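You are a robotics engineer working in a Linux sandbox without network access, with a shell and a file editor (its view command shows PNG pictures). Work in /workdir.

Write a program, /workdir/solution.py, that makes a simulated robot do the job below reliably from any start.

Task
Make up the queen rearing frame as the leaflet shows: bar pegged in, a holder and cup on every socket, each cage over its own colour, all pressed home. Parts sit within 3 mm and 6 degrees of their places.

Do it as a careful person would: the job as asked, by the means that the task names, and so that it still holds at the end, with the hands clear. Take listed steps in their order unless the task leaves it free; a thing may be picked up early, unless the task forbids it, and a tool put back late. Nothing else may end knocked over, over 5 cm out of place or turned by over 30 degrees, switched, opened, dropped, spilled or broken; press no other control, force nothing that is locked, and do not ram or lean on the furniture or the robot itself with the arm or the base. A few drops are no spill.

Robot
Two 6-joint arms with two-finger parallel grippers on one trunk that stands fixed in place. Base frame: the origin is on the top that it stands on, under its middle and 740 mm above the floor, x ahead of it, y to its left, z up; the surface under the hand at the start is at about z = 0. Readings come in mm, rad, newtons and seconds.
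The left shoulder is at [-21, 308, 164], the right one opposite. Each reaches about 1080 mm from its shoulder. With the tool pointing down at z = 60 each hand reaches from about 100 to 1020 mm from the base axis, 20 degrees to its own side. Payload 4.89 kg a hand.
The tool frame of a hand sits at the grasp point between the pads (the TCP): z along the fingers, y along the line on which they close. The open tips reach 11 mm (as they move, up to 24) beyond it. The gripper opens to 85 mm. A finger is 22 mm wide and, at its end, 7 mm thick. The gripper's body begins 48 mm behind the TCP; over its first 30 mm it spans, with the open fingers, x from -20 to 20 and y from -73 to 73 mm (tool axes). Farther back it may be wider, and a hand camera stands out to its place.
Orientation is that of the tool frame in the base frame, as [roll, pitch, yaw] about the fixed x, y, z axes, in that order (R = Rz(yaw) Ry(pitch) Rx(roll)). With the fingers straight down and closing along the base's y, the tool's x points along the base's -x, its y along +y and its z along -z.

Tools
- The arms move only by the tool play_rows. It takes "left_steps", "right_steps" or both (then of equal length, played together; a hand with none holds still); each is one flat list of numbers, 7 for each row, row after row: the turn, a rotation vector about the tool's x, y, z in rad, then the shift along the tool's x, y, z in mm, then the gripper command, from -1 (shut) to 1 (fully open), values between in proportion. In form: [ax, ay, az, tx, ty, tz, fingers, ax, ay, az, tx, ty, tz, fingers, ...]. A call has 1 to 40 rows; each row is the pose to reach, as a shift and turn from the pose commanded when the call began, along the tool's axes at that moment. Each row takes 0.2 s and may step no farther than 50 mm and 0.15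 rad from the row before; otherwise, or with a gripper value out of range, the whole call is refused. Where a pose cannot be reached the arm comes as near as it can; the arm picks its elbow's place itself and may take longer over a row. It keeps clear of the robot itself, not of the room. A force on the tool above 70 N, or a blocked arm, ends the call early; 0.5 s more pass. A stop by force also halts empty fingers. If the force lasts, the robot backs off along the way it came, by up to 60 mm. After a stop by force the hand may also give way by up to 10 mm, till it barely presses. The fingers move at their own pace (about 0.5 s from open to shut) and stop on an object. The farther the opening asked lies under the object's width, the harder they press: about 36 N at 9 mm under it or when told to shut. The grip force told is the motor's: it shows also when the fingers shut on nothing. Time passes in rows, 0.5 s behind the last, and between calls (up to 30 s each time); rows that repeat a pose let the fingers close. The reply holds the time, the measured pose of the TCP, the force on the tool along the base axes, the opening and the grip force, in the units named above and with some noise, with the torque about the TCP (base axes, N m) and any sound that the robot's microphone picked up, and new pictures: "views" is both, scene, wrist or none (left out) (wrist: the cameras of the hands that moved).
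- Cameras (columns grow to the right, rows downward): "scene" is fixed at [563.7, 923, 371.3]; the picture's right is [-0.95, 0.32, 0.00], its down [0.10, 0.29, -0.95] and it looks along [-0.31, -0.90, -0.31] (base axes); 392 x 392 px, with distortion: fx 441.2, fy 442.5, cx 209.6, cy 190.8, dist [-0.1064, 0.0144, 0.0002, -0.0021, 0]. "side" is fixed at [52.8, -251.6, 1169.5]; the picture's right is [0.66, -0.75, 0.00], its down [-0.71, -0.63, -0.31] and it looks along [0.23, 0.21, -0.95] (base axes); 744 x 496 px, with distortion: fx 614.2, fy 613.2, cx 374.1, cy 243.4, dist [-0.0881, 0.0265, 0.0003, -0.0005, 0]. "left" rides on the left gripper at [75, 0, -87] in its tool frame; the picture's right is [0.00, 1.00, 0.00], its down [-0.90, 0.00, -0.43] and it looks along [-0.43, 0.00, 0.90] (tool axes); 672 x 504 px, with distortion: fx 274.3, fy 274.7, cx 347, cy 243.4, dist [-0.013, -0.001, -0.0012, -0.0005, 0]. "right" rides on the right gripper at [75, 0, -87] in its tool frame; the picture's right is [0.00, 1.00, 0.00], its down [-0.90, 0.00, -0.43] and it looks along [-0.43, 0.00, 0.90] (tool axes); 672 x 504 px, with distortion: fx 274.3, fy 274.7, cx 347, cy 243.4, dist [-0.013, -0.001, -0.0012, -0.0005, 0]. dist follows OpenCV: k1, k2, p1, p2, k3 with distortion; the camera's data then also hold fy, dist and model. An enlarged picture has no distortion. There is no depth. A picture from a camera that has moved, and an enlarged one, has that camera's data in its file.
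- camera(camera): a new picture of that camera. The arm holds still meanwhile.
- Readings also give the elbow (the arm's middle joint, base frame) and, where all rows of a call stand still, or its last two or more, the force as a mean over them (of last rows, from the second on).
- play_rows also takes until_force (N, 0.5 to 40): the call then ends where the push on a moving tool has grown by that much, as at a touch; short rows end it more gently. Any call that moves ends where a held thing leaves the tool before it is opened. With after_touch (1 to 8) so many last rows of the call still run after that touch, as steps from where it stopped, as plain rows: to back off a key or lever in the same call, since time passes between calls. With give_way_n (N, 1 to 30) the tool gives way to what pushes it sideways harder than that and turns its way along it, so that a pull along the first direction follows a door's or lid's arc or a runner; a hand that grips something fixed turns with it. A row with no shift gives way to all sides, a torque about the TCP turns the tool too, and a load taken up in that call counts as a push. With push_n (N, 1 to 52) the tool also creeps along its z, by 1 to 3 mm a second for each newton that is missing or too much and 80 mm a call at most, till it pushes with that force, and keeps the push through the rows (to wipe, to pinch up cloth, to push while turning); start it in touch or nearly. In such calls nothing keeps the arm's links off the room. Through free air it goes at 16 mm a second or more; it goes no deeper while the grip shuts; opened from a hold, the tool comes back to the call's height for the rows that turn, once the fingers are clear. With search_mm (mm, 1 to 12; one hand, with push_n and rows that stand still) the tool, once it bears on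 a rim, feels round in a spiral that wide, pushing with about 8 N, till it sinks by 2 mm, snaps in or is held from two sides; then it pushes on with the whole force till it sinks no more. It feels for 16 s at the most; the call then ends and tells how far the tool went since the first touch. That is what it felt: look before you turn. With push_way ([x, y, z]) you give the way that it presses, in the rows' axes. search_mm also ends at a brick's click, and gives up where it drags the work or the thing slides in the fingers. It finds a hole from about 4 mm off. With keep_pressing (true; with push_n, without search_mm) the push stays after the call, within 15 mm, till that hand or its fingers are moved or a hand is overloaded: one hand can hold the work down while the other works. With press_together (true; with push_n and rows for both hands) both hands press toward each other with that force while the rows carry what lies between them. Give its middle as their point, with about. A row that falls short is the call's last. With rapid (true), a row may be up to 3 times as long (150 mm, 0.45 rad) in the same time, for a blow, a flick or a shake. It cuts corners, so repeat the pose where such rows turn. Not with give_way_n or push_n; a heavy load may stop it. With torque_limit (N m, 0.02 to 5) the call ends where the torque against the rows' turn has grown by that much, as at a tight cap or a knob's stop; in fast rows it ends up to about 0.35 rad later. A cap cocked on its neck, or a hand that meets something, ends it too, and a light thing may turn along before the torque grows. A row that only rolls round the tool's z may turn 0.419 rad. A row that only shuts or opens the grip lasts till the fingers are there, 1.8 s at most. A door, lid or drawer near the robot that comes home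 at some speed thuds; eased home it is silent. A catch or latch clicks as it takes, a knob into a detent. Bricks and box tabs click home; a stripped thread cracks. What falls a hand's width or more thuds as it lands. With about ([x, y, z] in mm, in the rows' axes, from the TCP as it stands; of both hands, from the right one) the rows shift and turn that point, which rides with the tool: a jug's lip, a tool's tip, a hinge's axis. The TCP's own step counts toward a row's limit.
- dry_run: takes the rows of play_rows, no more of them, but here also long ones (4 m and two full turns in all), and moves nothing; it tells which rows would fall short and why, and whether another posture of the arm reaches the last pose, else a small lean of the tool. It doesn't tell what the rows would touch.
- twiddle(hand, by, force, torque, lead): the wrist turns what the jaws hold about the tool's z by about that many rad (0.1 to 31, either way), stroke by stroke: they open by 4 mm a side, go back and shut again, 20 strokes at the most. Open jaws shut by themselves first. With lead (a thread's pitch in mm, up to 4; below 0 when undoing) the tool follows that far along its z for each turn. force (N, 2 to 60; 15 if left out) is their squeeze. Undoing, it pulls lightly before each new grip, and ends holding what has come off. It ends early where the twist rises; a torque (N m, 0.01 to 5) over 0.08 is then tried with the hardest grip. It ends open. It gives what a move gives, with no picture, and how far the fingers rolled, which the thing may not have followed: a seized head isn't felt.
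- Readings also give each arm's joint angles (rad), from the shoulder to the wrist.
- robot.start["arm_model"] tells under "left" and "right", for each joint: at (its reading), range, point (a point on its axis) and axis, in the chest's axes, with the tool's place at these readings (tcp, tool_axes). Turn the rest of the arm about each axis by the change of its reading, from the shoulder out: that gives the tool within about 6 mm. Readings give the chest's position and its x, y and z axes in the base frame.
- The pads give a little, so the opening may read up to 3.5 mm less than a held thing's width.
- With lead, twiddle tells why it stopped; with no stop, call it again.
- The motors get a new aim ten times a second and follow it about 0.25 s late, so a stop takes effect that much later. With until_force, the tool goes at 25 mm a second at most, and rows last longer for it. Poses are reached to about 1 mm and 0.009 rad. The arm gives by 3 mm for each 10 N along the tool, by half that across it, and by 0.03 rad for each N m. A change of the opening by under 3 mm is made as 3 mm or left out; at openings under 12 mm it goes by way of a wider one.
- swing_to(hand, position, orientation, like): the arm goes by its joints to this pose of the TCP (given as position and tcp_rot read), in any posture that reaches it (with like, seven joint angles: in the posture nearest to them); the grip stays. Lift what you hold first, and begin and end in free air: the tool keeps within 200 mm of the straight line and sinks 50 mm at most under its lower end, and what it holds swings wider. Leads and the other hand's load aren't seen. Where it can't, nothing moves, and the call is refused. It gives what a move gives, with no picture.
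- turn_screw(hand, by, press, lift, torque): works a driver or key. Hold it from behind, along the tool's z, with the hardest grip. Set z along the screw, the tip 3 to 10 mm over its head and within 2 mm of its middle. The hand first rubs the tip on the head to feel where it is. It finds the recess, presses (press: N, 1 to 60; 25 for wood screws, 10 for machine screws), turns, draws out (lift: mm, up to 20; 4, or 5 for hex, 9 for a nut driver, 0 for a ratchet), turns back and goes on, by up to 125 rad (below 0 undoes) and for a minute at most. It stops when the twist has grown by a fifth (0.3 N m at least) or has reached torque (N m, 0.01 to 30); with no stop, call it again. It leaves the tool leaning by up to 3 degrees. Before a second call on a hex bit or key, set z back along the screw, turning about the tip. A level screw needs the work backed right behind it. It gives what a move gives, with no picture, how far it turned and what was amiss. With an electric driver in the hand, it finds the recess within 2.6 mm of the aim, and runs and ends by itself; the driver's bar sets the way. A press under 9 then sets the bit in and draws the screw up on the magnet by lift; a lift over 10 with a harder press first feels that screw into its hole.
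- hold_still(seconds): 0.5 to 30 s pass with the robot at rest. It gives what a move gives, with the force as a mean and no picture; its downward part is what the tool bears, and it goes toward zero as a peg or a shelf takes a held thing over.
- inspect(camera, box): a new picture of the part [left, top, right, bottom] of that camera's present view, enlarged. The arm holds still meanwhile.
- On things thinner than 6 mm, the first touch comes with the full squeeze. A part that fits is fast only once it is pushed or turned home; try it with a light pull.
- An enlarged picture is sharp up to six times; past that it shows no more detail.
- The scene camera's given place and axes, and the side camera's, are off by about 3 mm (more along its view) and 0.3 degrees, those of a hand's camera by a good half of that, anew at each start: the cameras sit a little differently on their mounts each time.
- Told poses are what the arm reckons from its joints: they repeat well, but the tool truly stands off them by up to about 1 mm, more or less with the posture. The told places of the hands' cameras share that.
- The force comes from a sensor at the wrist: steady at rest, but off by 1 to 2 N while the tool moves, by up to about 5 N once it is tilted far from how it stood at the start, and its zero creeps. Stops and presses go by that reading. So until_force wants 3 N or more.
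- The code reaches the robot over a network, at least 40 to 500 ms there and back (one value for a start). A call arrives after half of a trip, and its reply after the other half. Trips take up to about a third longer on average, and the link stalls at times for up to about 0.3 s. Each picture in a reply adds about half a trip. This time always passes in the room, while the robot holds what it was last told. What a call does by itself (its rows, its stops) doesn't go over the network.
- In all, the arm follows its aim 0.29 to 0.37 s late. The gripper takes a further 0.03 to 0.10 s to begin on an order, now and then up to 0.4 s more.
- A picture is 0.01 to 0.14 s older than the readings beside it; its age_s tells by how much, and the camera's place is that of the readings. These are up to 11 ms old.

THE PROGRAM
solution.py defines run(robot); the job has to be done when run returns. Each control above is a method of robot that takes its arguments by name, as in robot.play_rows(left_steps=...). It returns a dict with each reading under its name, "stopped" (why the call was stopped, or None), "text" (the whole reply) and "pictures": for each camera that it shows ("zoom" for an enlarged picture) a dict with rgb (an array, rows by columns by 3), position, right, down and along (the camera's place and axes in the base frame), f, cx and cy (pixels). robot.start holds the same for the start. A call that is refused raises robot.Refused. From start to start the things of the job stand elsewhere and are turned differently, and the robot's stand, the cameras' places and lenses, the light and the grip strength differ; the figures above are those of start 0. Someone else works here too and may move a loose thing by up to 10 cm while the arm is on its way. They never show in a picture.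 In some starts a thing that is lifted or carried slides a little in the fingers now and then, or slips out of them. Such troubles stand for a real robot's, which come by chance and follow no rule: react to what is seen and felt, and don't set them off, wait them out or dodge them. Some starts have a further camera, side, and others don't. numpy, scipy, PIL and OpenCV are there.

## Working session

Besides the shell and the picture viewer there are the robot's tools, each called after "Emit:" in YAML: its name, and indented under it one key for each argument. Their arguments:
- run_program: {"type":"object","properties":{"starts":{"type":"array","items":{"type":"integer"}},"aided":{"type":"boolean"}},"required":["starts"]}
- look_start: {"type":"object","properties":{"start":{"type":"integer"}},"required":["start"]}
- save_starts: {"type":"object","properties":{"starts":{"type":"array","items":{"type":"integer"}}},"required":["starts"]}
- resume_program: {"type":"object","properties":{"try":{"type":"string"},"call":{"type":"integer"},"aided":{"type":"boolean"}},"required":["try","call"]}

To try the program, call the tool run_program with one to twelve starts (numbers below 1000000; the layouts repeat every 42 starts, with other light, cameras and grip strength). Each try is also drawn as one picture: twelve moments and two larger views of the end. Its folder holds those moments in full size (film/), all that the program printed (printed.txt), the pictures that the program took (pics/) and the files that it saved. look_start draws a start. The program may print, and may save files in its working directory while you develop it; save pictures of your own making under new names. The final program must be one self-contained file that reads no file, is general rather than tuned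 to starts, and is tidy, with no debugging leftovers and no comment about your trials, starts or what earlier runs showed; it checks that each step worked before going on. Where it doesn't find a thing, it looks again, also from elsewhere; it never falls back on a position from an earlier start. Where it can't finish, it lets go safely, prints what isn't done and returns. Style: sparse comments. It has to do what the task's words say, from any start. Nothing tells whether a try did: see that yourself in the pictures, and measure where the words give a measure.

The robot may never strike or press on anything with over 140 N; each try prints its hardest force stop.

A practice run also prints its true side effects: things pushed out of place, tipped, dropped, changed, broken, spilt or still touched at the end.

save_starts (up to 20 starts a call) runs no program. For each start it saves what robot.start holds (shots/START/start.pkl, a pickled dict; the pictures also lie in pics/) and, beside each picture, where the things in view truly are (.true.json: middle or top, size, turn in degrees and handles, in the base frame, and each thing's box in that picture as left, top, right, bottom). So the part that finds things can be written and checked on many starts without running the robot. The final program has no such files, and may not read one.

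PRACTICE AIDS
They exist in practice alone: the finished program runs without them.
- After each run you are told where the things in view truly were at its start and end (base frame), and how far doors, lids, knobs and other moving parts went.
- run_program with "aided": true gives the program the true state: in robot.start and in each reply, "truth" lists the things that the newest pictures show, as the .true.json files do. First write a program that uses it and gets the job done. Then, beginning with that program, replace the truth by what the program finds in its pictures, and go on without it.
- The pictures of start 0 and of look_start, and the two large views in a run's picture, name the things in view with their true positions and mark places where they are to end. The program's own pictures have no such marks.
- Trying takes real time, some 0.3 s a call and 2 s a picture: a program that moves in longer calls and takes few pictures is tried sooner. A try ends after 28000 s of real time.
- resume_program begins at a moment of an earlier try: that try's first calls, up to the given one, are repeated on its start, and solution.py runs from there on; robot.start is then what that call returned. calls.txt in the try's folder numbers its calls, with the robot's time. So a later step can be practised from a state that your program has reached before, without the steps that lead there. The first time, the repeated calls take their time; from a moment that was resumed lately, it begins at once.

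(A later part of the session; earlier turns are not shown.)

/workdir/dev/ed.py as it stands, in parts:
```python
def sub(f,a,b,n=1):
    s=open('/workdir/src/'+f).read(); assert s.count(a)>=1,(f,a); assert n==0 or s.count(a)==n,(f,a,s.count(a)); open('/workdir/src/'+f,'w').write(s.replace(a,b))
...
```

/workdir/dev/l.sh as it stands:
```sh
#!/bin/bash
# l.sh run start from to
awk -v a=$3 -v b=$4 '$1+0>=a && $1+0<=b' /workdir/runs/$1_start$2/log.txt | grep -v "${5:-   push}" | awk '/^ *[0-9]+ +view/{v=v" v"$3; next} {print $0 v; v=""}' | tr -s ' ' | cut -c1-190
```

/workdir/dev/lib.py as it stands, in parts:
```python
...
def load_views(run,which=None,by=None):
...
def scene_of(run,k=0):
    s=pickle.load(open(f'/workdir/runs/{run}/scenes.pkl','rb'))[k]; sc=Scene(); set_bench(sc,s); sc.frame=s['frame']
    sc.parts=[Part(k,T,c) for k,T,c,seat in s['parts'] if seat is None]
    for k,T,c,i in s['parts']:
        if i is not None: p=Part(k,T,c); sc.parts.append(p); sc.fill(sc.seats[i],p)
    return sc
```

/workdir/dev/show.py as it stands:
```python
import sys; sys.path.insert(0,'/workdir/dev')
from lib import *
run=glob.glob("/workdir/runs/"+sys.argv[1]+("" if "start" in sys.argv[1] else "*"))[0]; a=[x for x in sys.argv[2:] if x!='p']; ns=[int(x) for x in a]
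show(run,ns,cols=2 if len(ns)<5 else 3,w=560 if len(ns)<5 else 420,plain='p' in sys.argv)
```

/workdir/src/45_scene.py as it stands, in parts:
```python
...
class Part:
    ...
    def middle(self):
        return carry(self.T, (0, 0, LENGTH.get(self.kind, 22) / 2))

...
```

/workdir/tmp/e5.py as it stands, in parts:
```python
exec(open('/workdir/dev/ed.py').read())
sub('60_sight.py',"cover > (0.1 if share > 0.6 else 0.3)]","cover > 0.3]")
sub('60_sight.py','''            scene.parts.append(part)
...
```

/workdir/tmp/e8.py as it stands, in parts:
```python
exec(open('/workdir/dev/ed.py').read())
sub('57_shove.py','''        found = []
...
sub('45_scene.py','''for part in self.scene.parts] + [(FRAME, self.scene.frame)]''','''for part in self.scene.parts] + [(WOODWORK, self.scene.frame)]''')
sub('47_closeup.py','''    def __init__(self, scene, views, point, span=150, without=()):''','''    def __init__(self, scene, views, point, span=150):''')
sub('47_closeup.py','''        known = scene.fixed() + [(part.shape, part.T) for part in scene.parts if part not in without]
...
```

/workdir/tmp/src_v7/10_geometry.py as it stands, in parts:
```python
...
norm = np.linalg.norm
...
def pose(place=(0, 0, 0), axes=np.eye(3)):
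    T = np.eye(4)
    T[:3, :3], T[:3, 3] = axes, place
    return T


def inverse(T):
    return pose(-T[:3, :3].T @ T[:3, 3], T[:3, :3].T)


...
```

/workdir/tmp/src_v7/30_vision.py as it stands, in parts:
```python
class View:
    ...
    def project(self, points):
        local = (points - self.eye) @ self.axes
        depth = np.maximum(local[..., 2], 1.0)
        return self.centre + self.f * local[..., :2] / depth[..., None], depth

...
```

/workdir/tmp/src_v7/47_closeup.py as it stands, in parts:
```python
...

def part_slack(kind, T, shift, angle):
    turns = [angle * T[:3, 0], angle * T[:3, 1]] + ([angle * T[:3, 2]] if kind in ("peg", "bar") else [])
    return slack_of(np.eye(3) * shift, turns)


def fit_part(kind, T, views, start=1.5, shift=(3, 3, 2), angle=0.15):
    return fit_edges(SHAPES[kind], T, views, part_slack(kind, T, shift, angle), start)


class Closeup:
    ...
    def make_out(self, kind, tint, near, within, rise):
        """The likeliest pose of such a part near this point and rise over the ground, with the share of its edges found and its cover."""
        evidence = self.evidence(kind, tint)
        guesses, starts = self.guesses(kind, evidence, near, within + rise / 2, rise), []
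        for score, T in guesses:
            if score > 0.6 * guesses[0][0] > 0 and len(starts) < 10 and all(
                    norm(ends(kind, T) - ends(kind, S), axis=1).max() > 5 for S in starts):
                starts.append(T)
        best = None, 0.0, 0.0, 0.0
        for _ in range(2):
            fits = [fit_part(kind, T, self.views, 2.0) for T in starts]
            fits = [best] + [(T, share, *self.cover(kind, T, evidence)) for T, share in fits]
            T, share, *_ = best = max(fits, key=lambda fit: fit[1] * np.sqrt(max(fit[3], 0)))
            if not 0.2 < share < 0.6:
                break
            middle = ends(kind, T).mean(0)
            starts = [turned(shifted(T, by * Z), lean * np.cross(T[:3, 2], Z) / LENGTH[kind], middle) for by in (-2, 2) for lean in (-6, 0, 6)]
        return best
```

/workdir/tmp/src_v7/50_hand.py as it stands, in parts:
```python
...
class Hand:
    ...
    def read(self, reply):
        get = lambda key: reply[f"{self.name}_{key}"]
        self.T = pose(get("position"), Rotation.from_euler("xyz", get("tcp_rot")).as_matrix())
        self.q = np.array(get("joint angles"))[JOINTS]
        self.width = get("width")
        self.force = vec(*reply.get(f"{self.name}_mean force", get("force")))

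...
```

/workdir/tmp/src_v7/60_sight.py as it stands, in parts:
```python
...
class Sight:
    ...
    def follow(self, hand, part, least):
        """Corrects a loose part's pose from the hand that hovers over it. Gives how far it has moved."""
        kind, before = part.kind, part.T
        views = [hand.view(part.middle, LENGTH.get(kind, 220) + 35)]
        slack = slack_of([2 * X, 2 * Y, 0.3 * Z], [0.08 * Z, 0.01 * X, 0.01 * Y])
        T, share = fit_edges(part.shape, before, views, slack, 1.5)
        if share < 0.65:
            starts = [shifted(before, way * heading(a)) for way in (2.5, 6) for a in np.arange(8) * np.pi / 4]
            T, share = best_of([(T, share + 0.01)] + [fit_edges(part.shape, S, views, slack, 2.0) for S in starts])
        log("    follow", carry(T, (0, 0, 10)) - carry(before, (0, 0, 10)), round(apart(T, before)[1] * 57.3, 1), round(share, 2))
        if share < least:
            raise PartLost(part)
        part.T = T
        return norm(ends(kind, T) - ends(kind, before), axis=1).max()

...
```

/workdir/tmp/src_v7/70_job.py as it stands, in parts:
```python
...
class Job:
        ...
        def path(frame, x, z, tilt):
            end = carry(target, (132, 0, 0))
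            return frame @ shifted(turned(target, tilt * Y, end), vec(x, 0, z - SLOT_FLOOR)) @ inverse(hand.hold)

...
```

```bash
cd /workdir; dev/l.sh 049 93 1930 2130 XXXX | cut -c1-200 | head -120
```

```text
1931 PRESS cage 0.10 25.60 snap
1933 SEAT the cage on green 1 MB 270 cpu 275
1933 direct 9.50
1933 pick green cage [ 392.9 -349.9 19.8] [-0.9 0.4 -0. ] left tool [ 0.4 -0.3 -0.9] hold [-0.9 -0. -0.5] [38.1 0. 44.5] open 9.00 short 0
1954 follow [-0.5 0.1 0.1] 0.20 0.57 v218
1960 follow [-0.3 -0.1 0.1] 0.10 0.57 v219
1967 grip [-0. -0. -0.1] 23.80 [1. 0.8 0.8]
1975 in hand [ 0.3 -0.3 0.5] -0.40 0.52 v220
1975 wide [ 0.3 -0.3 0.5] -0.40 0.62
1975 frame [ 0. -0.4 -0.2] -0.43 0.76 v221
1983 in hand [-0.2 -0.2 -0.2] 0.20 0.60 v222
1983 wide [-0.2 -0.2 -0.2] 0.20 0.70
1983 frame [-0.5 0.3 0.2] 0.50 0.64
1992 stopped: stopped in row 13 (left hand): the force on the tool changed by as muc [370.8 16.7 128.8] [0.3 0.1 1.6]
1992 push 8.70 [-0.3 0. 1.3] 23.80 
1994 push 8.40 [0. 0.5 8.6] 23.80 
1995 plug [-0.2 0. 7.9] 8.64
1997 in hand [-0.2 0.2 0. ] -0.60 0.58 v223
1997 wide [-0.2 0.2 0. ] -0.60 0.68
1997 frame [-0.1 -0. 0.3] 0.10 0.62
2007 stopped: stopped in row 12 (left hand): the force on the tool changed by as muc [370.9 16. 128.9] [ 0.4 -0.4 1.8]
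2007 push 8.70 [ 0.4 -0.4 1.8] 23.80 
2008 push 8.40 [0.1 0. 8.8] 23.80 
2010 plug [-0.7 0.8 7.9] 8.75
2012 in hand [0.4 0.1 0. ] 0.60 0.59 v224
2012 wide [0.4 0.1 0. ] 0.60 0.69
2012 frame [ 0.4 -0.5 0.2] -0.11 0.61
2021 stopped: stopped in row 13 (left hand): the force on the tool changed by as muc [370. 17.8 128.8] [1. 0.1 2.1]
2021 push 8.50 [0.4 0.2 2. ] 23.80 
2022 push 8.30 [0.4 0.3 6.3] 23.80 
2024 push 8.10 [0.4 0.2 9.1] 23.80 
2025 plug [-0.4 0.6 7.6] 9.10
2027 in hand [-0. 0.2 0.4] -0.70 0.64 v225
2027 frame [-0.6 0.4 -0. ] 0.16 0.64
2036 stopped: stopped in row 13 (left hand): the force on the tool changed by as muc [371.4 17. 129.2] [ 0.6 -0.1 1.9]
2036 push 8.80 [0.5 0.3 1.7] 23.80 
2037 push 8.50 [0.1 0.6 7.9] 23.80 
2039 plug [-0.2 -0.2 8. ] 7.86
2041 in hand [-0. -0.1 -0.1] -0.20 0.62 v226
2041 frame [ 0.8 -0.5 0.3] 0.19 0.61
2049 stopped: stopped in row 13 (left hand): the force on the tool changed by as muc [369.4 15.6 129.2] [0.8 0. 1.3]
2049 push 8.40 [1.2 0.4 1.4] 23.80 
2051 push 8.00 [0.6 0.6 8. ] 23.80 
2052 plug [-0.3 0.3 7.5] 7.98
2054 SETBACK the green cage does not go in
2068 push 11.60 [0. 0. 0.] 23.80 
2070 push 9.40 [-0.4 -0.5 -0.2] 23.80 
2071 push 7.30 [-0.5 0.3 0.2] 23.80 
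2073 push 5.10 [-0.1 0.4 0.2] 23.80 
2074 push 4.10 [-0.3 0.3 0.1] 23.80 
2076 push 2.10 [-0.6 0.4 0.6] 23.80 
2077 push 1.10 [-0.6 0.8 4. ] 23.80 
2102 patch green [ 400. -354.] 760 [('cage', 0.72, 0.94)] v227 v228 v229 v230
2102 -> green cage [ 398.6 -353.2 20.1] [-0.9 0.4 -0. ]
2102 SEAT the cage on green 2 MB 270 cpu 291
2108 frame [-0.4 -0.6 0.3] -0.55 0.67 v231
2108 stands [-0.4 0.2 0.7] [0.3 0.3 0. ] 0.15
2117 frame [-0. 1.2 0.4] 0.22 0.61 v232
2117 stands [ 0.2 -0.1 0.4] [-0. -0.3 -0. ] 0.18
2130 patch white [ 87. -58.] 92 [('holder', 0.0, 0.0), ('cage', 0.0, 0.0)] v233 v234 v235 v236
2130 direct 7.00
2130 pick green cage [ 398.6 -353.2 20.1] [-0.9 0.4 -0. ] left tool [ 0.4 -0.3 -0.9] hold [-0.9 -0. -0.5] [35. -0. 41.5] open 9.00 short 0
```

```bash
cd /workdir; dev/l.sh 049 93 2130 2230 XXXX | cut -c1-200 | head -60; grep -h "plug" runs/04[89]_start*/log.txt | python3 -c "
import sys,re,numpy as np
z=[float(re.findall(r'-?\d+\.\d*',l.split('plug')[1])[2]) for l in sys.stdin]
print(np.histogram(z,np.arange(-2,12,1)))"; python3 dev/show.py 049_start93 222 223 225 226
```

```text
2130 patch white [ 87. -58.] 92 [('holder', 0.0, 0.0), ('cage', 0.0, 0.0)] v236
2130 direct 7.00
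2130 pick green cage [ 398.6 -353.2 20.1] [-0.9 0.4 -0. ] left tool [ 0.4 -0.3 -0.9] hold [-0.9 -0. -0.5] [35. -0. 41.5] open 9.00 short 0
2156 follow [-0.5 0.2 -0.1] 0.10 0.75 v237
2161 follow [ 0. -0.2 -0.1] 0.10 0.73 v238
2169 grip [-0. -0. -0.] 23.80 [0.5 0.3 0.3]
2176 in hand [-0.3 -0.2 0.3] -0.10 0.73 v239
2176 frame [-0.6 -1.6 -0.1] 0.17 0.74 v240
2184 in hand [-0.1 0.2 -0.1] 0.60 0.71 v241
2184 frame [ 0.2 0.2 -0. ] -0.08 0.76
2193 push 7.00 [ 0.3 -0.4 -0.2] 23.80 
2195 push 3.90 [ 0.3 -0.3 0.4] 23.80 
2196 push 1.90 [ 0.4 -0.2 3.3] 23.80 
2198 push 1.70 [-1.1 0.6 8.4] 23.80 
2199 plug [0.1 0.5 1.2] 8.36
2207 frame [-0.1 0.3 -0.1] -0.21 0.86 v242
2207 stands [-0.1 -0.1 2.6] [-0.1 -0.2 0. ] 0.70
2213 push 11.50 [0. 0. 0.] 0.00 
2215 push 7.40 [-0.5 -0.2 -0.8] 0.00 
2216 push 4.40 [-0.7 0.2 3.3] 0.00 
2218 push 4.10 [-0.8 0.9 11.9] 0.00 
2219 push 3.40 [-1.4 1.7 18.3] 0.00 SNAP
2221 PRESS cage 0.40 18.30 snap
2222 SEAT the cage on red 1 MB 270 cpu 305
2222 direct inf
2222 staging 4.12
2222 pick red cage [ 460.6 -151.8 19.5] [-0.1 1. 0. ] right tool [-0. 0. -1.] hold [ 1. -0. -0.] [-47.5 0. 14.6] open 9.00 short 0.00Traceback (most recent call last):
  File "<string>", line 3, in <module>
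    z=[float(re.findall(r'-?\d+\.\d*',l.split('plug')[1])[2]) for l in sys.stdin]
             ~~~~~~~~~~~~~~~~~~~~~~~~~~~~~~~~~~~~~~~~~~~~^^^
IndexError: list index out of range
```

View /workdir/tmp/a.png

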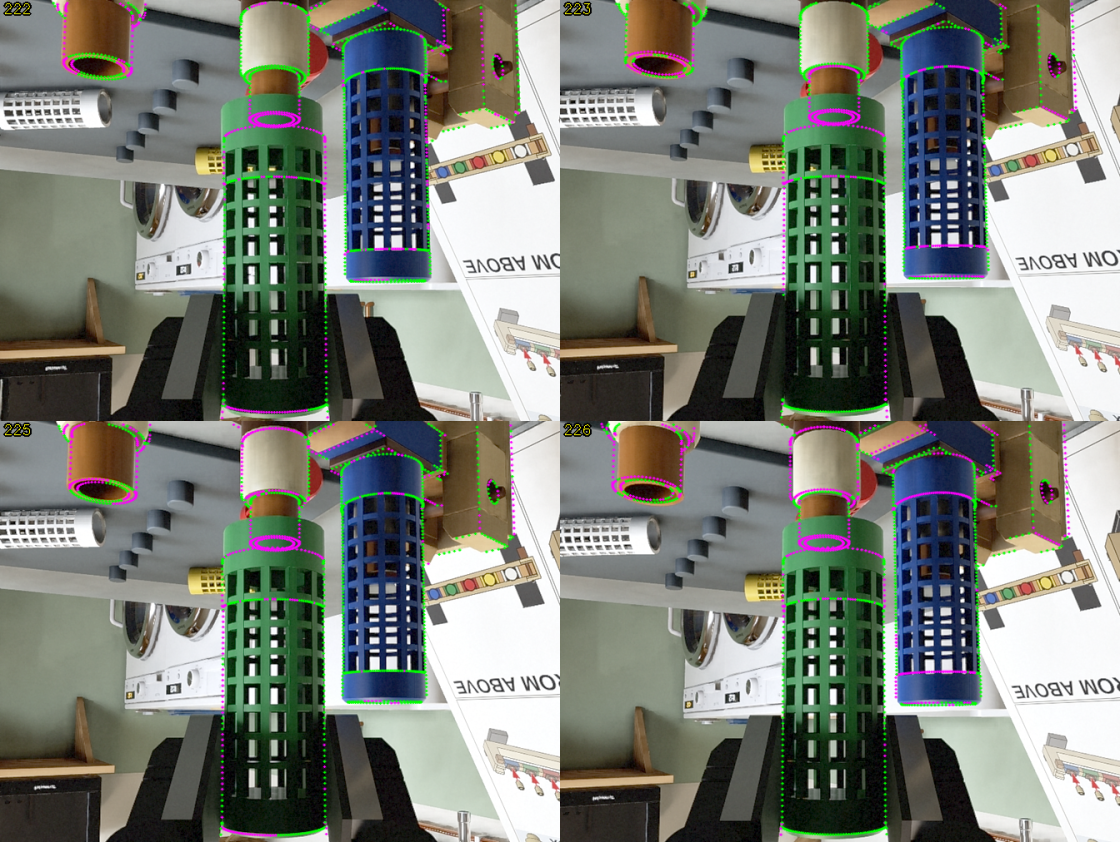

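```bash
cd /workdir; grep -n "green" runs/049_start93/log.txt | head -8 | cut -c1-200; grep -h "patch.*cage" runs/04[89]_start*/log.txt | grep -v "white" | grep -o "'cage', 0\.[0-9]*" | awk '{print $2}' | sort -n | head -30 | tr '\n' ' '; cat tmp/t6[0-5].py | head -60
```

```text
78: 275   patch green [ 374. -338.] 750 [('cage', 0.52, 0.77)]
79: 275      -> green cage [ 392.9 -349.9   19.8] [-0.9  0.4 -0. ]
266: 726 SEAT the holder on green 1 MB 270 cpu 107
519:1362 SEAT the cup on green 1 MB 270 cpu 189
741:1933 SEAT the cage on green 1 MB 270 cpu 275
743:1933    pick green cage [ 392.9 -349.9   19.8] [-0.9  0.4 -0. ] left tool [ 0.4 -0.3 -0.9] hold [-0.9 -0.  -0.5] [38.1  0.  44.5] open 9.00 short 0
793:2054 SETBACK the green cage does not go in
805:2102   patch green [ 400. -354.] 760 [('cage', 0.72, 0.94)]
0.0 0.27 0.27 0.39 0.4 0.43 0.51 0.52 0.54 0.57 0.59 0.61 0.62 0.62 0.62 0.63 0.63 0.64 0.64 0.64 0.64 0.64 0.64 0.65 0.66 0.67 0.67 0.67 0.68 0.68 import sys; sys.path.insert(0,'/workdir/dev')
from lib import *
run=glob.glob('/workdir/runs/'+sys.argv[1])[0]
def support(shape,T,views,way):
    tot=0;n=0
    for v in views:
        pts,g,off,w=edge_terms(shape,T,v,2.0)
        if len(pts):
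            c=(g@way)**2/(g**2).sum(1); tot+=(c*w).sum(); n+=c.sum()
    return tot,n
for v in load_views(run,by=sys.argv[2].split(',')):
    m=v.meta; sc=scene_at(run,v)
    kind=m['held'][0] if m['held'] else None
    if len(sys.argv)>3 and str(kind) not in sys.argv[3]: continue
    kinds=['frame','bar'] if kind in('peg',None) or m['by']!='sight_in' else ['bar','holder','cup']
    vv=v.behind(SHAPES[kind],v.tool@m['held'][1]) if kind else v
    sh=sc.assembly(*kinds); F=sc.frame
    T,s=fit_edges(sh,F,[vv],slack_of([X,Y,0.5*Z],[Z/150]),1.5,F)
    print(v.number,m['by'],kind,round(m['clock']),(inverse(F)@T)[:3,3],round(s,2),np.round(support(sh,T,[vv],F[:3,0]),1),np.round(support(sh,T,[vv],F[:3,1]),1))
import sys,time; sys.path.insert(0,'/workdir/dev')
from lib import *
for run in sorted(glob.glob('/workdir/runs/'+sys.argv[1])):
  print(run)
  M=pickle.load(open(run+'/views.pkl','rb'))
  want=[i for i,m in enumerate(M) if m['by']=='sight_in' and m['held'] and m['held'][0]=='peg']
  pb=[i for i,m in enumerate(M) if m['by']=='press' and m['seated']==[0]]
  for i in pb+want:
    V=load_views(run,[i] if i in pb else [i,i+1]); v=V[0]; m=v.meta; sc=scene_at(run,v)
    V=[w.behind(SHAPES['peg'],w.tool@V[-1].meta['held'][1]) for w in V] if i not in pb else V
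    sh=sc.assembly('frame','bar') if i not in pb else sc.assembly('frame'); F=sc.frame; t=time.time()
    sl=lambda s:slack_of([s*X,s*Y,0.5*Z],[s*Z/150])
    fits=[fit_edges(sh,F@pose(by),V,sl(2.1),2.1,F) for by in (0*X,2.1*X,-2.1*X,2.1*Y,-2.1*Y)]
    print(' ',i,m['by'],' | '.join('%5.1f %4.1f %.2f'%(*(inverse(F)@T)[:2,3],s) for T,s in fits),round(time.time()-t,1))
import sys,time; sys.path.insert(0,'/workdir/dev')
import lib
from lib import *
for run in sorted(glob.glob('/workdir/runs/'+sys.argv[1])):
    M=pickle.load(open(run+'/views.pkl','rb')); name=run.split('/')[-1]
    n=next(i for i,m in enumerate(M) if m['by']!='sweep')
    V=load_views(run,range(n)); 
    if not V: continue
    sc=scene_of(name); parts=sc.parts; sc.parts=[p for p in parts if p.kind=='bar']
    for v in V: v.robot=np.vstack([v.robot]+[rod((60,y,0),(60,y,140),66) for y in(420,-420)])
    for B in (0,0.3):
        lib.BOOST=B
        P=[p for p in Overview(sc,V).patches() if p.tint=='white']
        W=[p for p in parts if p.kind=='holder' or p.colour=='white']
        true=[sum(int((norm(p.points[:,:2]-w.middle[:2],axis=1)<(14 if w.kind=='holder' else 36)).sum()) for p in P) for w in W]
        false=[len(p.points) for p in P if min(norm(p.middle[:2]-w.middle[:2]) for w in W)>25]
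        print(name,B,true,false,flush=True)
import sys,time,re; sys.path.insert(0,'/workdir/dev')
from lib import *
run='/workdir/runs/048_start71'
for ns in ([114,115],[120,121]):
    V=load_views(run,ns); sc=scene_at(run,V[0]); sc.parts=[p for p in sc.parts if p.kind!='holder' or p.seat]
    print([(p.tint,p.middle.round(),len(p.points)) for p in Overview(sc,V).patches()])
for ns,p in (([122,123],(385,248,14)),([124,125],(386,114,14))):
    V=load_views(run,ns); sc=scene_at(run,V[0]); sc.parts=[p for p in sc.parts if p.kind!='holder' or p.seat]
    print(Closeup(sc,V,vec(*p)).make_out('holder','white',vec(*p),15)[1:])
rows=[]
```

```bash
cd /workdir; cat > tmp/t72.py <<'E'
import sys,time,re; sys.path.insert(0,'/workdir/dev')
from lib import *
for run in sorted(glob.glob('/workdir/runs/'+sys.argv[1])):
    name=run.split('/')[-1]
    M=pickle.load(open(run+'/views.pkl','rb'))
    sc=scene_of(name); t0=pickle.load(open(run+'/scenes.pkl','rb'))[0]['clock']
    idx=[i for i,m in enumerate(M) if m['by']=='look' and m['clock']<=t0]
    V=load_views(run,idx)
    out=[]
    for p in sc.parts:
        if p.kind!='cage': continue
        c=lambda v: norm(v.project(p.middle[None])[0][0]-v.size/2)/v.f*185
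        vs=sorted(V,key=c)[:2]
        T,s=fit_part('cage',p.T,vs,1.0)
        alt=[(by,*fit_part('cage',T@pose(by*Z),vs,2.0)) for by in (-6.3,6.3)]
        out.append('%s %.2f ['%(p.colour[:3],s)+' '.join('%.1f:%.2f'%((inverse(T)@S)[2,3],x) for by,S,x in alt)+']')
    print(name,' '.join(out),flush=True)
E
python3 tmp/t72.py '04[89]_start*'
```

```text
048_start42 gre 0.74 [-6.2:0.39 7.1:0.49] yel 0.78 [-6.0:0.42 7.0:0.48] blu 0.70 [-6.0:0.40 7.0:0.51] whi 0.79 [-6.3:0.44 7.2:0.49] red 0.67 [-6.1:0.38 6.9:0.45]
048_start44 red 0.79 [-6.1:0.42 7.1:0.50] whi 0.83 [-6.3:0.44 6.9:0.45] blu 0.72 [-6.1:0.37 7.0:0.46] yel 0.83 [-6.2:0.46 7.1:0.56] gre 0.77 [-6.0:0.41 7.1:0.53]
048_start45 red 0.73 [-6.1:0.43 7.0:0.54] blu 0.71 [-6.1:0.35 7.1:0.47] whi 0.67 [-6.2:0.38 7.2:0.49] gre 0.51 [-6.6:0.30 6.8:0.34] yel 0.76 [-6.0:0.44 7.1:0.50]
048_start48 red 0.81 [-6.1:0.43 7.1:0.48] yel 0.80 [-6.1:0.41 7.1:0.50] whi 0.78 [-6.1:0.44 7.1:0.53] blu 0.73 [-6.1:0.35 7.0:0.48] gre 0.74 [-6.3:0.36 6.9:0.44]
048_start50 red 0.80 [-6.2:0.43 7.1:0.57] yel 0.79 [-6.1:0.44 7.0:0.58] gre 0.73 [-6.2:0.37 7.1:0.50] blu 0.75 [-6.1:0.38 7.1:0.49] whi 0.81 [-6.0:0.44 7.1:0.58]
048_start54 red 0.78 [-6.0:0.42 7.1:0.50] whi 0.74 [-6.1:0.43 7.0:0.50] yel 0.88 [-6.1:0.47 7.0:0.50] blu 0.39 [-6.1:0.39 5.9:0.33] gre 0.76 [-6.1:0.37 6.8:0.41]
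048_start71 red 0.78 [-5.9:0.41 7.2:0.52] whi 0.75 [-6.1:0.40 7.1:0.48] gre 0.67 [-6.1:0.37 7.1:0.47] blu 0.75 [-6.0:0.41 7.1:0.48] yel 0.73 [-6.0:0.42 7.1:0.51]
048_start74 gre 0.76 [-6.2:0.41 6.8:0.50] yel 0.81 [-6.0:0.44 7.1:0.54] blu 0.67 [-6.1:0.32 7.1:0.45] whi 0.75 [-5.9:0.42 7.1:0.50]
048_start75 red 0.62 [-6.2:0.37 7.1:0.46] blu 0.69 [-5.9:0.37 7.2:0.47] yel 0.58 [-6.2:0.34 7.0:0.39] gre 0.64 [-6.2:0.36 7.1:0.47] whi 0.71 [-6.2:0.39 6.9:0.47]
048_start77 red 0.80 [-6.1:0.40 7.0:0.48] blu 0.72 [-6.0:0.44 7.1:0.59] yel 0.83 [-6.2:0.45 6.8:0.49] whi 0.78 [-6.3:0.40 6.9:0.54] gre 0.77 [-6.2:0.40 7.1:0.55]
048_start79 red 0.71 [-6.1:0.43 7.0:0.47] blu 0.76 [-6.0:0.41 7.0:0.50] whi 0.72 [-6.0:0.43 7.1:0.53] yel 0.84 [-6.1:0.45 6.8:0.45] gre 0.63 [-6.3:0.34 6.8:0.49]
049_start104 red 0.74 [-6.0:0.37 7.1:0.46] gre 0.63 [-6.1:0.36 6.8:0.38] yel 0.65 [-6.1:0.34 7.0:0.41] blu 0.70 [-6.2:0.36 7.1:0.43] whi 0.75 [-6.3:0.41 7.0:0.52]
049_start124 red 0.62 [-6.0:0.42 6.8:0.43] whi 0.77 [-5.9:0.42 7.0:0.48] gre 0.74 [-5.9:0.40 7.1:0.49] yel 0.80 [-6.1:0.45 7.1:0.53] blu 0.73 [-6.3:0.40 7.1:0.48]
049_start85 red 0.80 [-6.0:0.43 7.1:0.53] blu 0.79 [-6.2:0.43 7.0:0.54] whi 0.83 [-6.1:0.44 7.1:0.51] yel 0.87 [-6.1:0.42 7.1:0.52] gre 0.77 [-6.2:0.41 6.8:0.51]
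049_start88 red 0.78 [-6.1:0.40 7.0:0.46] gre 0.80 [-6.1:0.43 7.1:0.56] whi 0.76 [-6.1:0.41 7.1:0.52] yel 0.79 [-6.2:0.45 7.0:0.58] blu 0.67 [-6.1:0.37 7.1:0.50]
049_start89 red 0.82 [-6.1:0.42 7.1:0.51] blu 0.78 [-6.1:0.42 7.1:0.50] whi 0.82 [-6.0:0.45 7.1:0.50] yel 0.75 [-5.9:0.40 7.0:0.52] gre 0.77 [-6.1:0.40 7.1:0.47]
049_start91 red 0.71 [-6.1:0.42 7.1:0.51] blu 0.57 [-6.1:0.36 7.0:0.43] gre 0.65 [-6.1:0.35 7.2:0.48] yel 0.61 [-7.0:0.41 7.0:0.45] whi 0.68 [-5.9:0.41 6.9:0.44]
049_start93 yel 0.78 [-6.3:0.40 7.1:0.50] gre 0.52 [-7.0:0.69 5.9:0.37] whi 0.77 [-6.0:0.44 7.0:0.46] blu 0.78 [-6.1:0.39 7.1:0.48] red 0.80 [-6.1:0.44 7.0:0.51]
049_start94 red 0.71 [-6.1:0.38 7.1:0.45] whi 0.73 [-6.1:0.38 7.2:0.43] yel 0.73 [-6.0:0.40 6.8:0.39] gre 0.63 [-6.0:0.36 7.1:0.44] blu 0.70 [-6.1:0.37 7.0:0.47]
049_start95 red 0.81 [-6.1:0.44 7.1:0.53] blu 0.62 [-6.2:0.33 7.0:0.43] whi 0.79 [-6.2:0.44 7.0:0.46] yel 0.82 [-6.3:0.42 6.9:0.46] gre 0.73 [-6.1:0.37 7.0:0.49]
049_start97 red 0.77 [-6.0:0.41 7.0:0.52] blu 0.74 [-6.1:0.40 7.1:0.46] yel 0.75 [-6.2:0.36 7.2:0.44] whi 0.83 [-6.1:0.44 7.1:0.54] gre 0.75 [-6.2:0.41 6.9:0.51]
049_start98 red 0.69 [-6.1:0.37 6.9:0.45] yel 0.81 [-6.1:0.45 7.1:0.53] gre 0.73 [-6.2:0.36 7.1:0.46] blu 0.75 [-6.1:0.39 7.1:0.49] whi 0.83 [-6.2:0.43 7.0:0.44]
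049_start99 red 0.82 [-6.1:0.44 7.1:0.53] whi 0.70 [-6.2:0.44 7.2:0.48] gre 0.78 [-6.3:0.45 7.0:0.47] blu 0.79 [-6.1:0.41 7.1:0.49] yel 0.81 [-6.1:0.45 7.1:0.54]
```

```bash
cd /workdir; cat > tmp/e.py <<'E'
exec(open('/workdir/dev/ed.py').read())
sub('47_closeup.py','''            if not 0.2 < share < 0.6:''','''            if not 0.2 < share < 0.63:''')
sub('47_closeup.py','''for by in (-2, 2) for lean in (-6, 0, 6)]
''','''for by in (-2, 2) for lean in (-6, 0, 6)]
            starts += lookalikes(kind, T)
''')
sub('47_closeup.py','''def part_slack(''','''def lookalikes(kind, T):
    """A cage's mesh makes it look much the same one row further along."""
    return [T @ pose(by * Z) for by in (-7, 6) if kind == "cage"]


def part_slack(''')
sub('60_sight.py','''for a in np.arange(8) * np.pi / 4]
''','''for a in np.arange(8) * np.pi / 4] + lookalikes(kind, T)
''')
E
python3 tmp/e.py; dev/l.sh 049 85 770 830 push | cut -c1-250; dev/l.sh 049 97 800 850 push | cut -c1-250;  dev/l.sh 049 98 470 560 XXX | cut -c1-200
```

```text
 780 follow [-0. -0. 0.2] 0.70 0.75 v122
 785 follow [-0. 0. 0.3] 0.40 0.72 v123
 792 grip [ 0.2 -0. 0.4] 15.90 [ 0.6 -3.4 0.2]
 802 short [349.7 111.8 152.5] [ 0.2 -0.2 2.3 2.1 1.1 -1.7] [370.8 161.2 133.4] [ 0.1 -0.1 2.3 2. 1.1 -1.6] 3
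 802 SETBACK the left arm did not arrive: it fell short
 813 PRESS holder 0.10 14.60 snap
 815 SEAT the holder on yellow 1 MB 267 cpu 102
 815 direct 11.80
 815 direct inf
 815 pick holder [191.2 57. 7.9] [-0.7 0.7 0. ] right tool [ 0.5 -0.6 -0.6] hold [ 0.6 0. -0.8] [-1.8 0. 34.3] open 9.00 short 0.00
 826 SETBACK no free way for the right arm
 826 SEAT the holder on yellow 2 MB 267 cpu 120
 826 direct inf
 826 direct inf
 826 staging 7.65
 826 pick holder [191.2 57. 7.9] [-0.7 0.7 0. ] right tool [-0. 0. -1.] hold [ 1. 0. -0.] [-18.3 0. 17.9] open 9.00 short 0.00
 471 follow [-0. 0. -0.4] 0.40 0.62 v85
 480 grip [-0.1 -0. -0.2] 14.10 [ 0.1 -0.4 1.3]
 487 in hand [0.1 0.2 0.1] 0.20 0.57 v86
 487 wide [0.1 0.2 0.1] 0.20 0.67
 487 frame [ 0.7 0.8 -0.3] 0.11 0.74 v87
 494 in hand [ 0.2 -0.2 -0.1] -0.00 0.73 v88
 494 frame [ 0.5 0. -0.1] 0.09 0.77 v89
 501 push 46.40 [0. 0. 0.] 14.10 
 503 push 43.00 [0.7 0.5 0.2] 14.10 
 504 push 38.90 [ 0.8 0.4 -0.1] 14.10 
 506 push 36.20 [ 2.5 0.3 -1.5] 14.10 
 508 frame [-0.3 -0.1 -0.2] -0.15 0.75 v90 v91
 508 peg short 35.65 0
 511 in hand [ 0.1 0.1 -0.1] 0.20 0.67 v92
 511 frame [ 0.5 0.1 -0.1] 0.08 0.77 v93
 518 push 46.40 [0. 0. 0.] 14.10 
 519 push 43.00 [ 0.2 0.4 -0.2] 14.10 
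 521 push 39.40 [ 0.1 0. -0.2] 14.10 
 522 push 36.40 [ 0.4 -0.3 -0.1] 14.10 
 524 push 32.80 [-0.1 -0.2 -0.5] 14.10 
 526 push 28.80 [ 0.3 0. -0.1] 14.10 
 527 push 25.40 [ 0.6 -0.4 0.1] 14.10 
 529 push 22.50 [ 0.3 -0.3 0.3] 14.10 
 530 push 18.10 [ 0.1 -0.6 0. ] 14.10 
 532 push 14.80 [-0.1 -0.2 -0.1] 14.10 
 534 push 11.80 [-0. 0.5 -0.2] 14.10 
 535 push 8.70 [ 1. -0.4 2.9] 14.10 
 537 push 7.50 [-0.2 0.1 0.3] 14.10 
 539 push 3.30 [ 0.2 0.1 -0.1] 14.10 
 540 push 0.00 [0.9 0.2 0.1] 14.10 
 540 frame [-0.7 0.4 -0.4] -0.01 0.70 v94 v95
 540 peg short -0.42 -1.50
 552 frame [-0.4 -0.3 0.2] -0.04 0.66 v96 v97
 552 stands [-0.7 -0. 0.1] [ 0.5 1.8 -1.2] 0.66
 552 SEAT the peg at the blue end 1 MB 269 cpu 80
 552 direct inf
 552 staging 3.61
 552 pick peg [264.5 590.7 9.5] [-0.2 -0.9 0.3] left tool [-0. -0.3 -1. ] hold [ 1. -0. -0.] [-55.5 0. 19. ] open 9.00 short 0.00
```

```bash
cd /workdir; dev/l.sh 049 85 755 900 push | cut -c1-250; grep -n -E " (79[0-9]|80[0-9])\.[0-9]" runs/049_start85/calls.txt | cut -c1-260 | head -20; head -3 runs/049_start85/calls.txt | cut -c1-300; cat dev/log.py
```

```text
 756 frame [ 0.1 0.3 -0. ] 0.15 0.73 v121
 756 stands [-0.2 -0.3 0.9] [-0.4 -0.7 -0. ] 0.77
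 766 PRESS holder 0.10 9.70 snap
 767 SEAT the holder on yellow 1 MB 268 cpu 102
 767 direct inf
 767 direct 4.89
 767 pick holder [195.8 454.6 7.7] [ 0.3 0.9 -0. ] left tool [-0.3 -0.8 -0.5] hold [-0.5 -0. -0.9] [ 1.2 0. 34. ] open 9.00 short 0.00
 780 follow [-0. -0. 0.2] 0.70 0.75 v122
 785 follow [-0. 0. 0.3] 0.40 0.72 v123
 792 grip [ 0.2 -0. 0.4] 15.90 [ 0.6 -3.4 0.2]
 802 short [349.7 111.8 152.5] [ 0.2 -0.2 2.3 2.1 1.1 -1.7] [370.8 161.2 133.4] [ 0.1 -0.1 2.3 2. 1.1 -1.6] 3
 802 SETBACK the left arm did not arrive: it fell short
 838 patch orange [124. 487.] 31 [('cup', 0.0, 0.0), ('peg', 0.0, 0.0)] v124 v125 v126 v127
 842 patch orange [135. 473.] 18 [('cup', 0.0, 0.0), ('peg', 0.0, 0.0)] v128 v129
 855 patch white [197. 454.] 135 [('holder', 0.83, 0.95), ('cage', 0.0, 0.0)] v130 v131
 855 -> holder [196.9 453.3 8.1] [ 0.3 0.9 -0. ]
 860 patch orange [157. 443.] 96 [('cup', 0.0, 0.0), ('peg', 0.0, 0.0)] v132 v133
 864 patch orange [155. 416.] 18 [('cup', 0.0, 0.0), ('peg', 0.0, 0.0)] v134 v135
 878 short [209.2 391.5 114.3] [-0.3 -0.7 2.6 1.6 1.8 2.5] [209.6 391.5 135.3] [-0.3 -0.7 2.5 1.5 1.8 2.5] 4 v136
 878 look failed the left arm did not arrive: it fell short
 880 patch white [207. 392.] 277 [('holder', 0.0, 0.0), ('cage', 0.0, 0.0)] v137
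 880 SEAT the holder on yellow 2 MB 268 cpu 112
 880 direct inf
 880 direct 4.95
 880 pick holder [196.9 453.3 8.1] [ 0.3 0.9 -0. ] left tool [-0.3 -0.8 -0.5] hold [-0.5 -0. -0.9] [ 2.1 0. 33.5] open 9.00 short 0.00
 892 follow [-0.1 0.1 0.1] 0.70 0.72 v138
 897 follow [-0. 0. 0.1] 0.30 0.65 v139
466:466 790.1 s play_rows
467:467 791.6 s play_rows
468:468 792.9 s play_rows
469:469 794.6 s play_rows
470:470 800.8 s play_rows
471:471 802.1 s play_rows
472:472 808.5 s play_rows
1 0.1 s camera
2 0.2 s camera
3 2.2 s play_rows
import pickle,time,sys,traceback
np.set_printoptions(precision=1,suppress=True,linewidth=220,legacy='1.25')
_clock=[0,0]; _views=[]; _f=open('log.txt','w'); _kept=[]
import resource
def log(*a):
    if a and a[0]=='SEAT': a+=('MB',resource.getrusage(0).ru_maxrss//1024,'cpu',int(time.process_time()))
    print('%4d'%_clock[0],*[('%.2f'%x if isinstance(x,float) else x) for x in a],file=_f,flush=True)
def keep(sc):
    _kept.append(dict(clock=_clock[0],bench=sc.bench,easel=sc.easel,mats=[sc.mats[m] for m in MATS],frame=sc.frame,parts=[(p.kind,p.T,p.colour,sc.seats.index(p.seat) if p.seat else None) for p in sc.parts])); pickle.dump(_kept,open('scenes.pkl','wb'))
_call=Hand.call
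def _c(self,control,**k):
    r=_call(self,control,**k); _clock[0]=r.get('clock',_clock[0]); _clock[1]+=1
    if r.get('heard') and r['heard']!='snap': log('      HEARD',r['heard'])
    if r.get('truth'):
        global _pegs
        now=[(t['centre'],t['tilt']) for t in r['truth'] if t['name']=='locking peg' and 55<t['centre'][2]<72]
        if [t for _,t in now]!=_pegs: log('      TRUE PEGS',now,sys._getframe(2).f_code.co_name,sys._getframe(3).f_code.co_name)
        _pegs=[t for _,t in now]
    return r
_pegs=[]
Hand.call=_c
_view=Hand.view
def _rec(self,*a,**k):
    v=_view(self,*a,**k); by=sys._getframe(1).f_code.co_name
    _views.append(dict(told=v.told,f=v.f,centre=v.centre,tool=v.tool,mount=self.mount,w=self.width,hand=self.name,q={self.name:self.q,self.other.name:self.other.q},by=by,clock=_clock[0],call=_clock[1],frame=self.scene.frame,
        held=self.held and (self.held.kind,self.hold),seated=[i for i,s in enumerate(self.scene.seats) if s.part]))
    pickle.dump(_views,open('views.pkl','wb')); v.number=len(_views)-1
    if by not in('sweep',): log('        view',v.number,by,'call',_clock[1])
    return v
Hand.view=_rec
_run=run
def run(robot):
    try: _run(robot)
    except BaseException: log(traceback.format_exc()); raise
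    finally:
        import resource; log('cpu',time.process_time(),'MB',resource.getrusage(0).ru_maxrss//1024)
```

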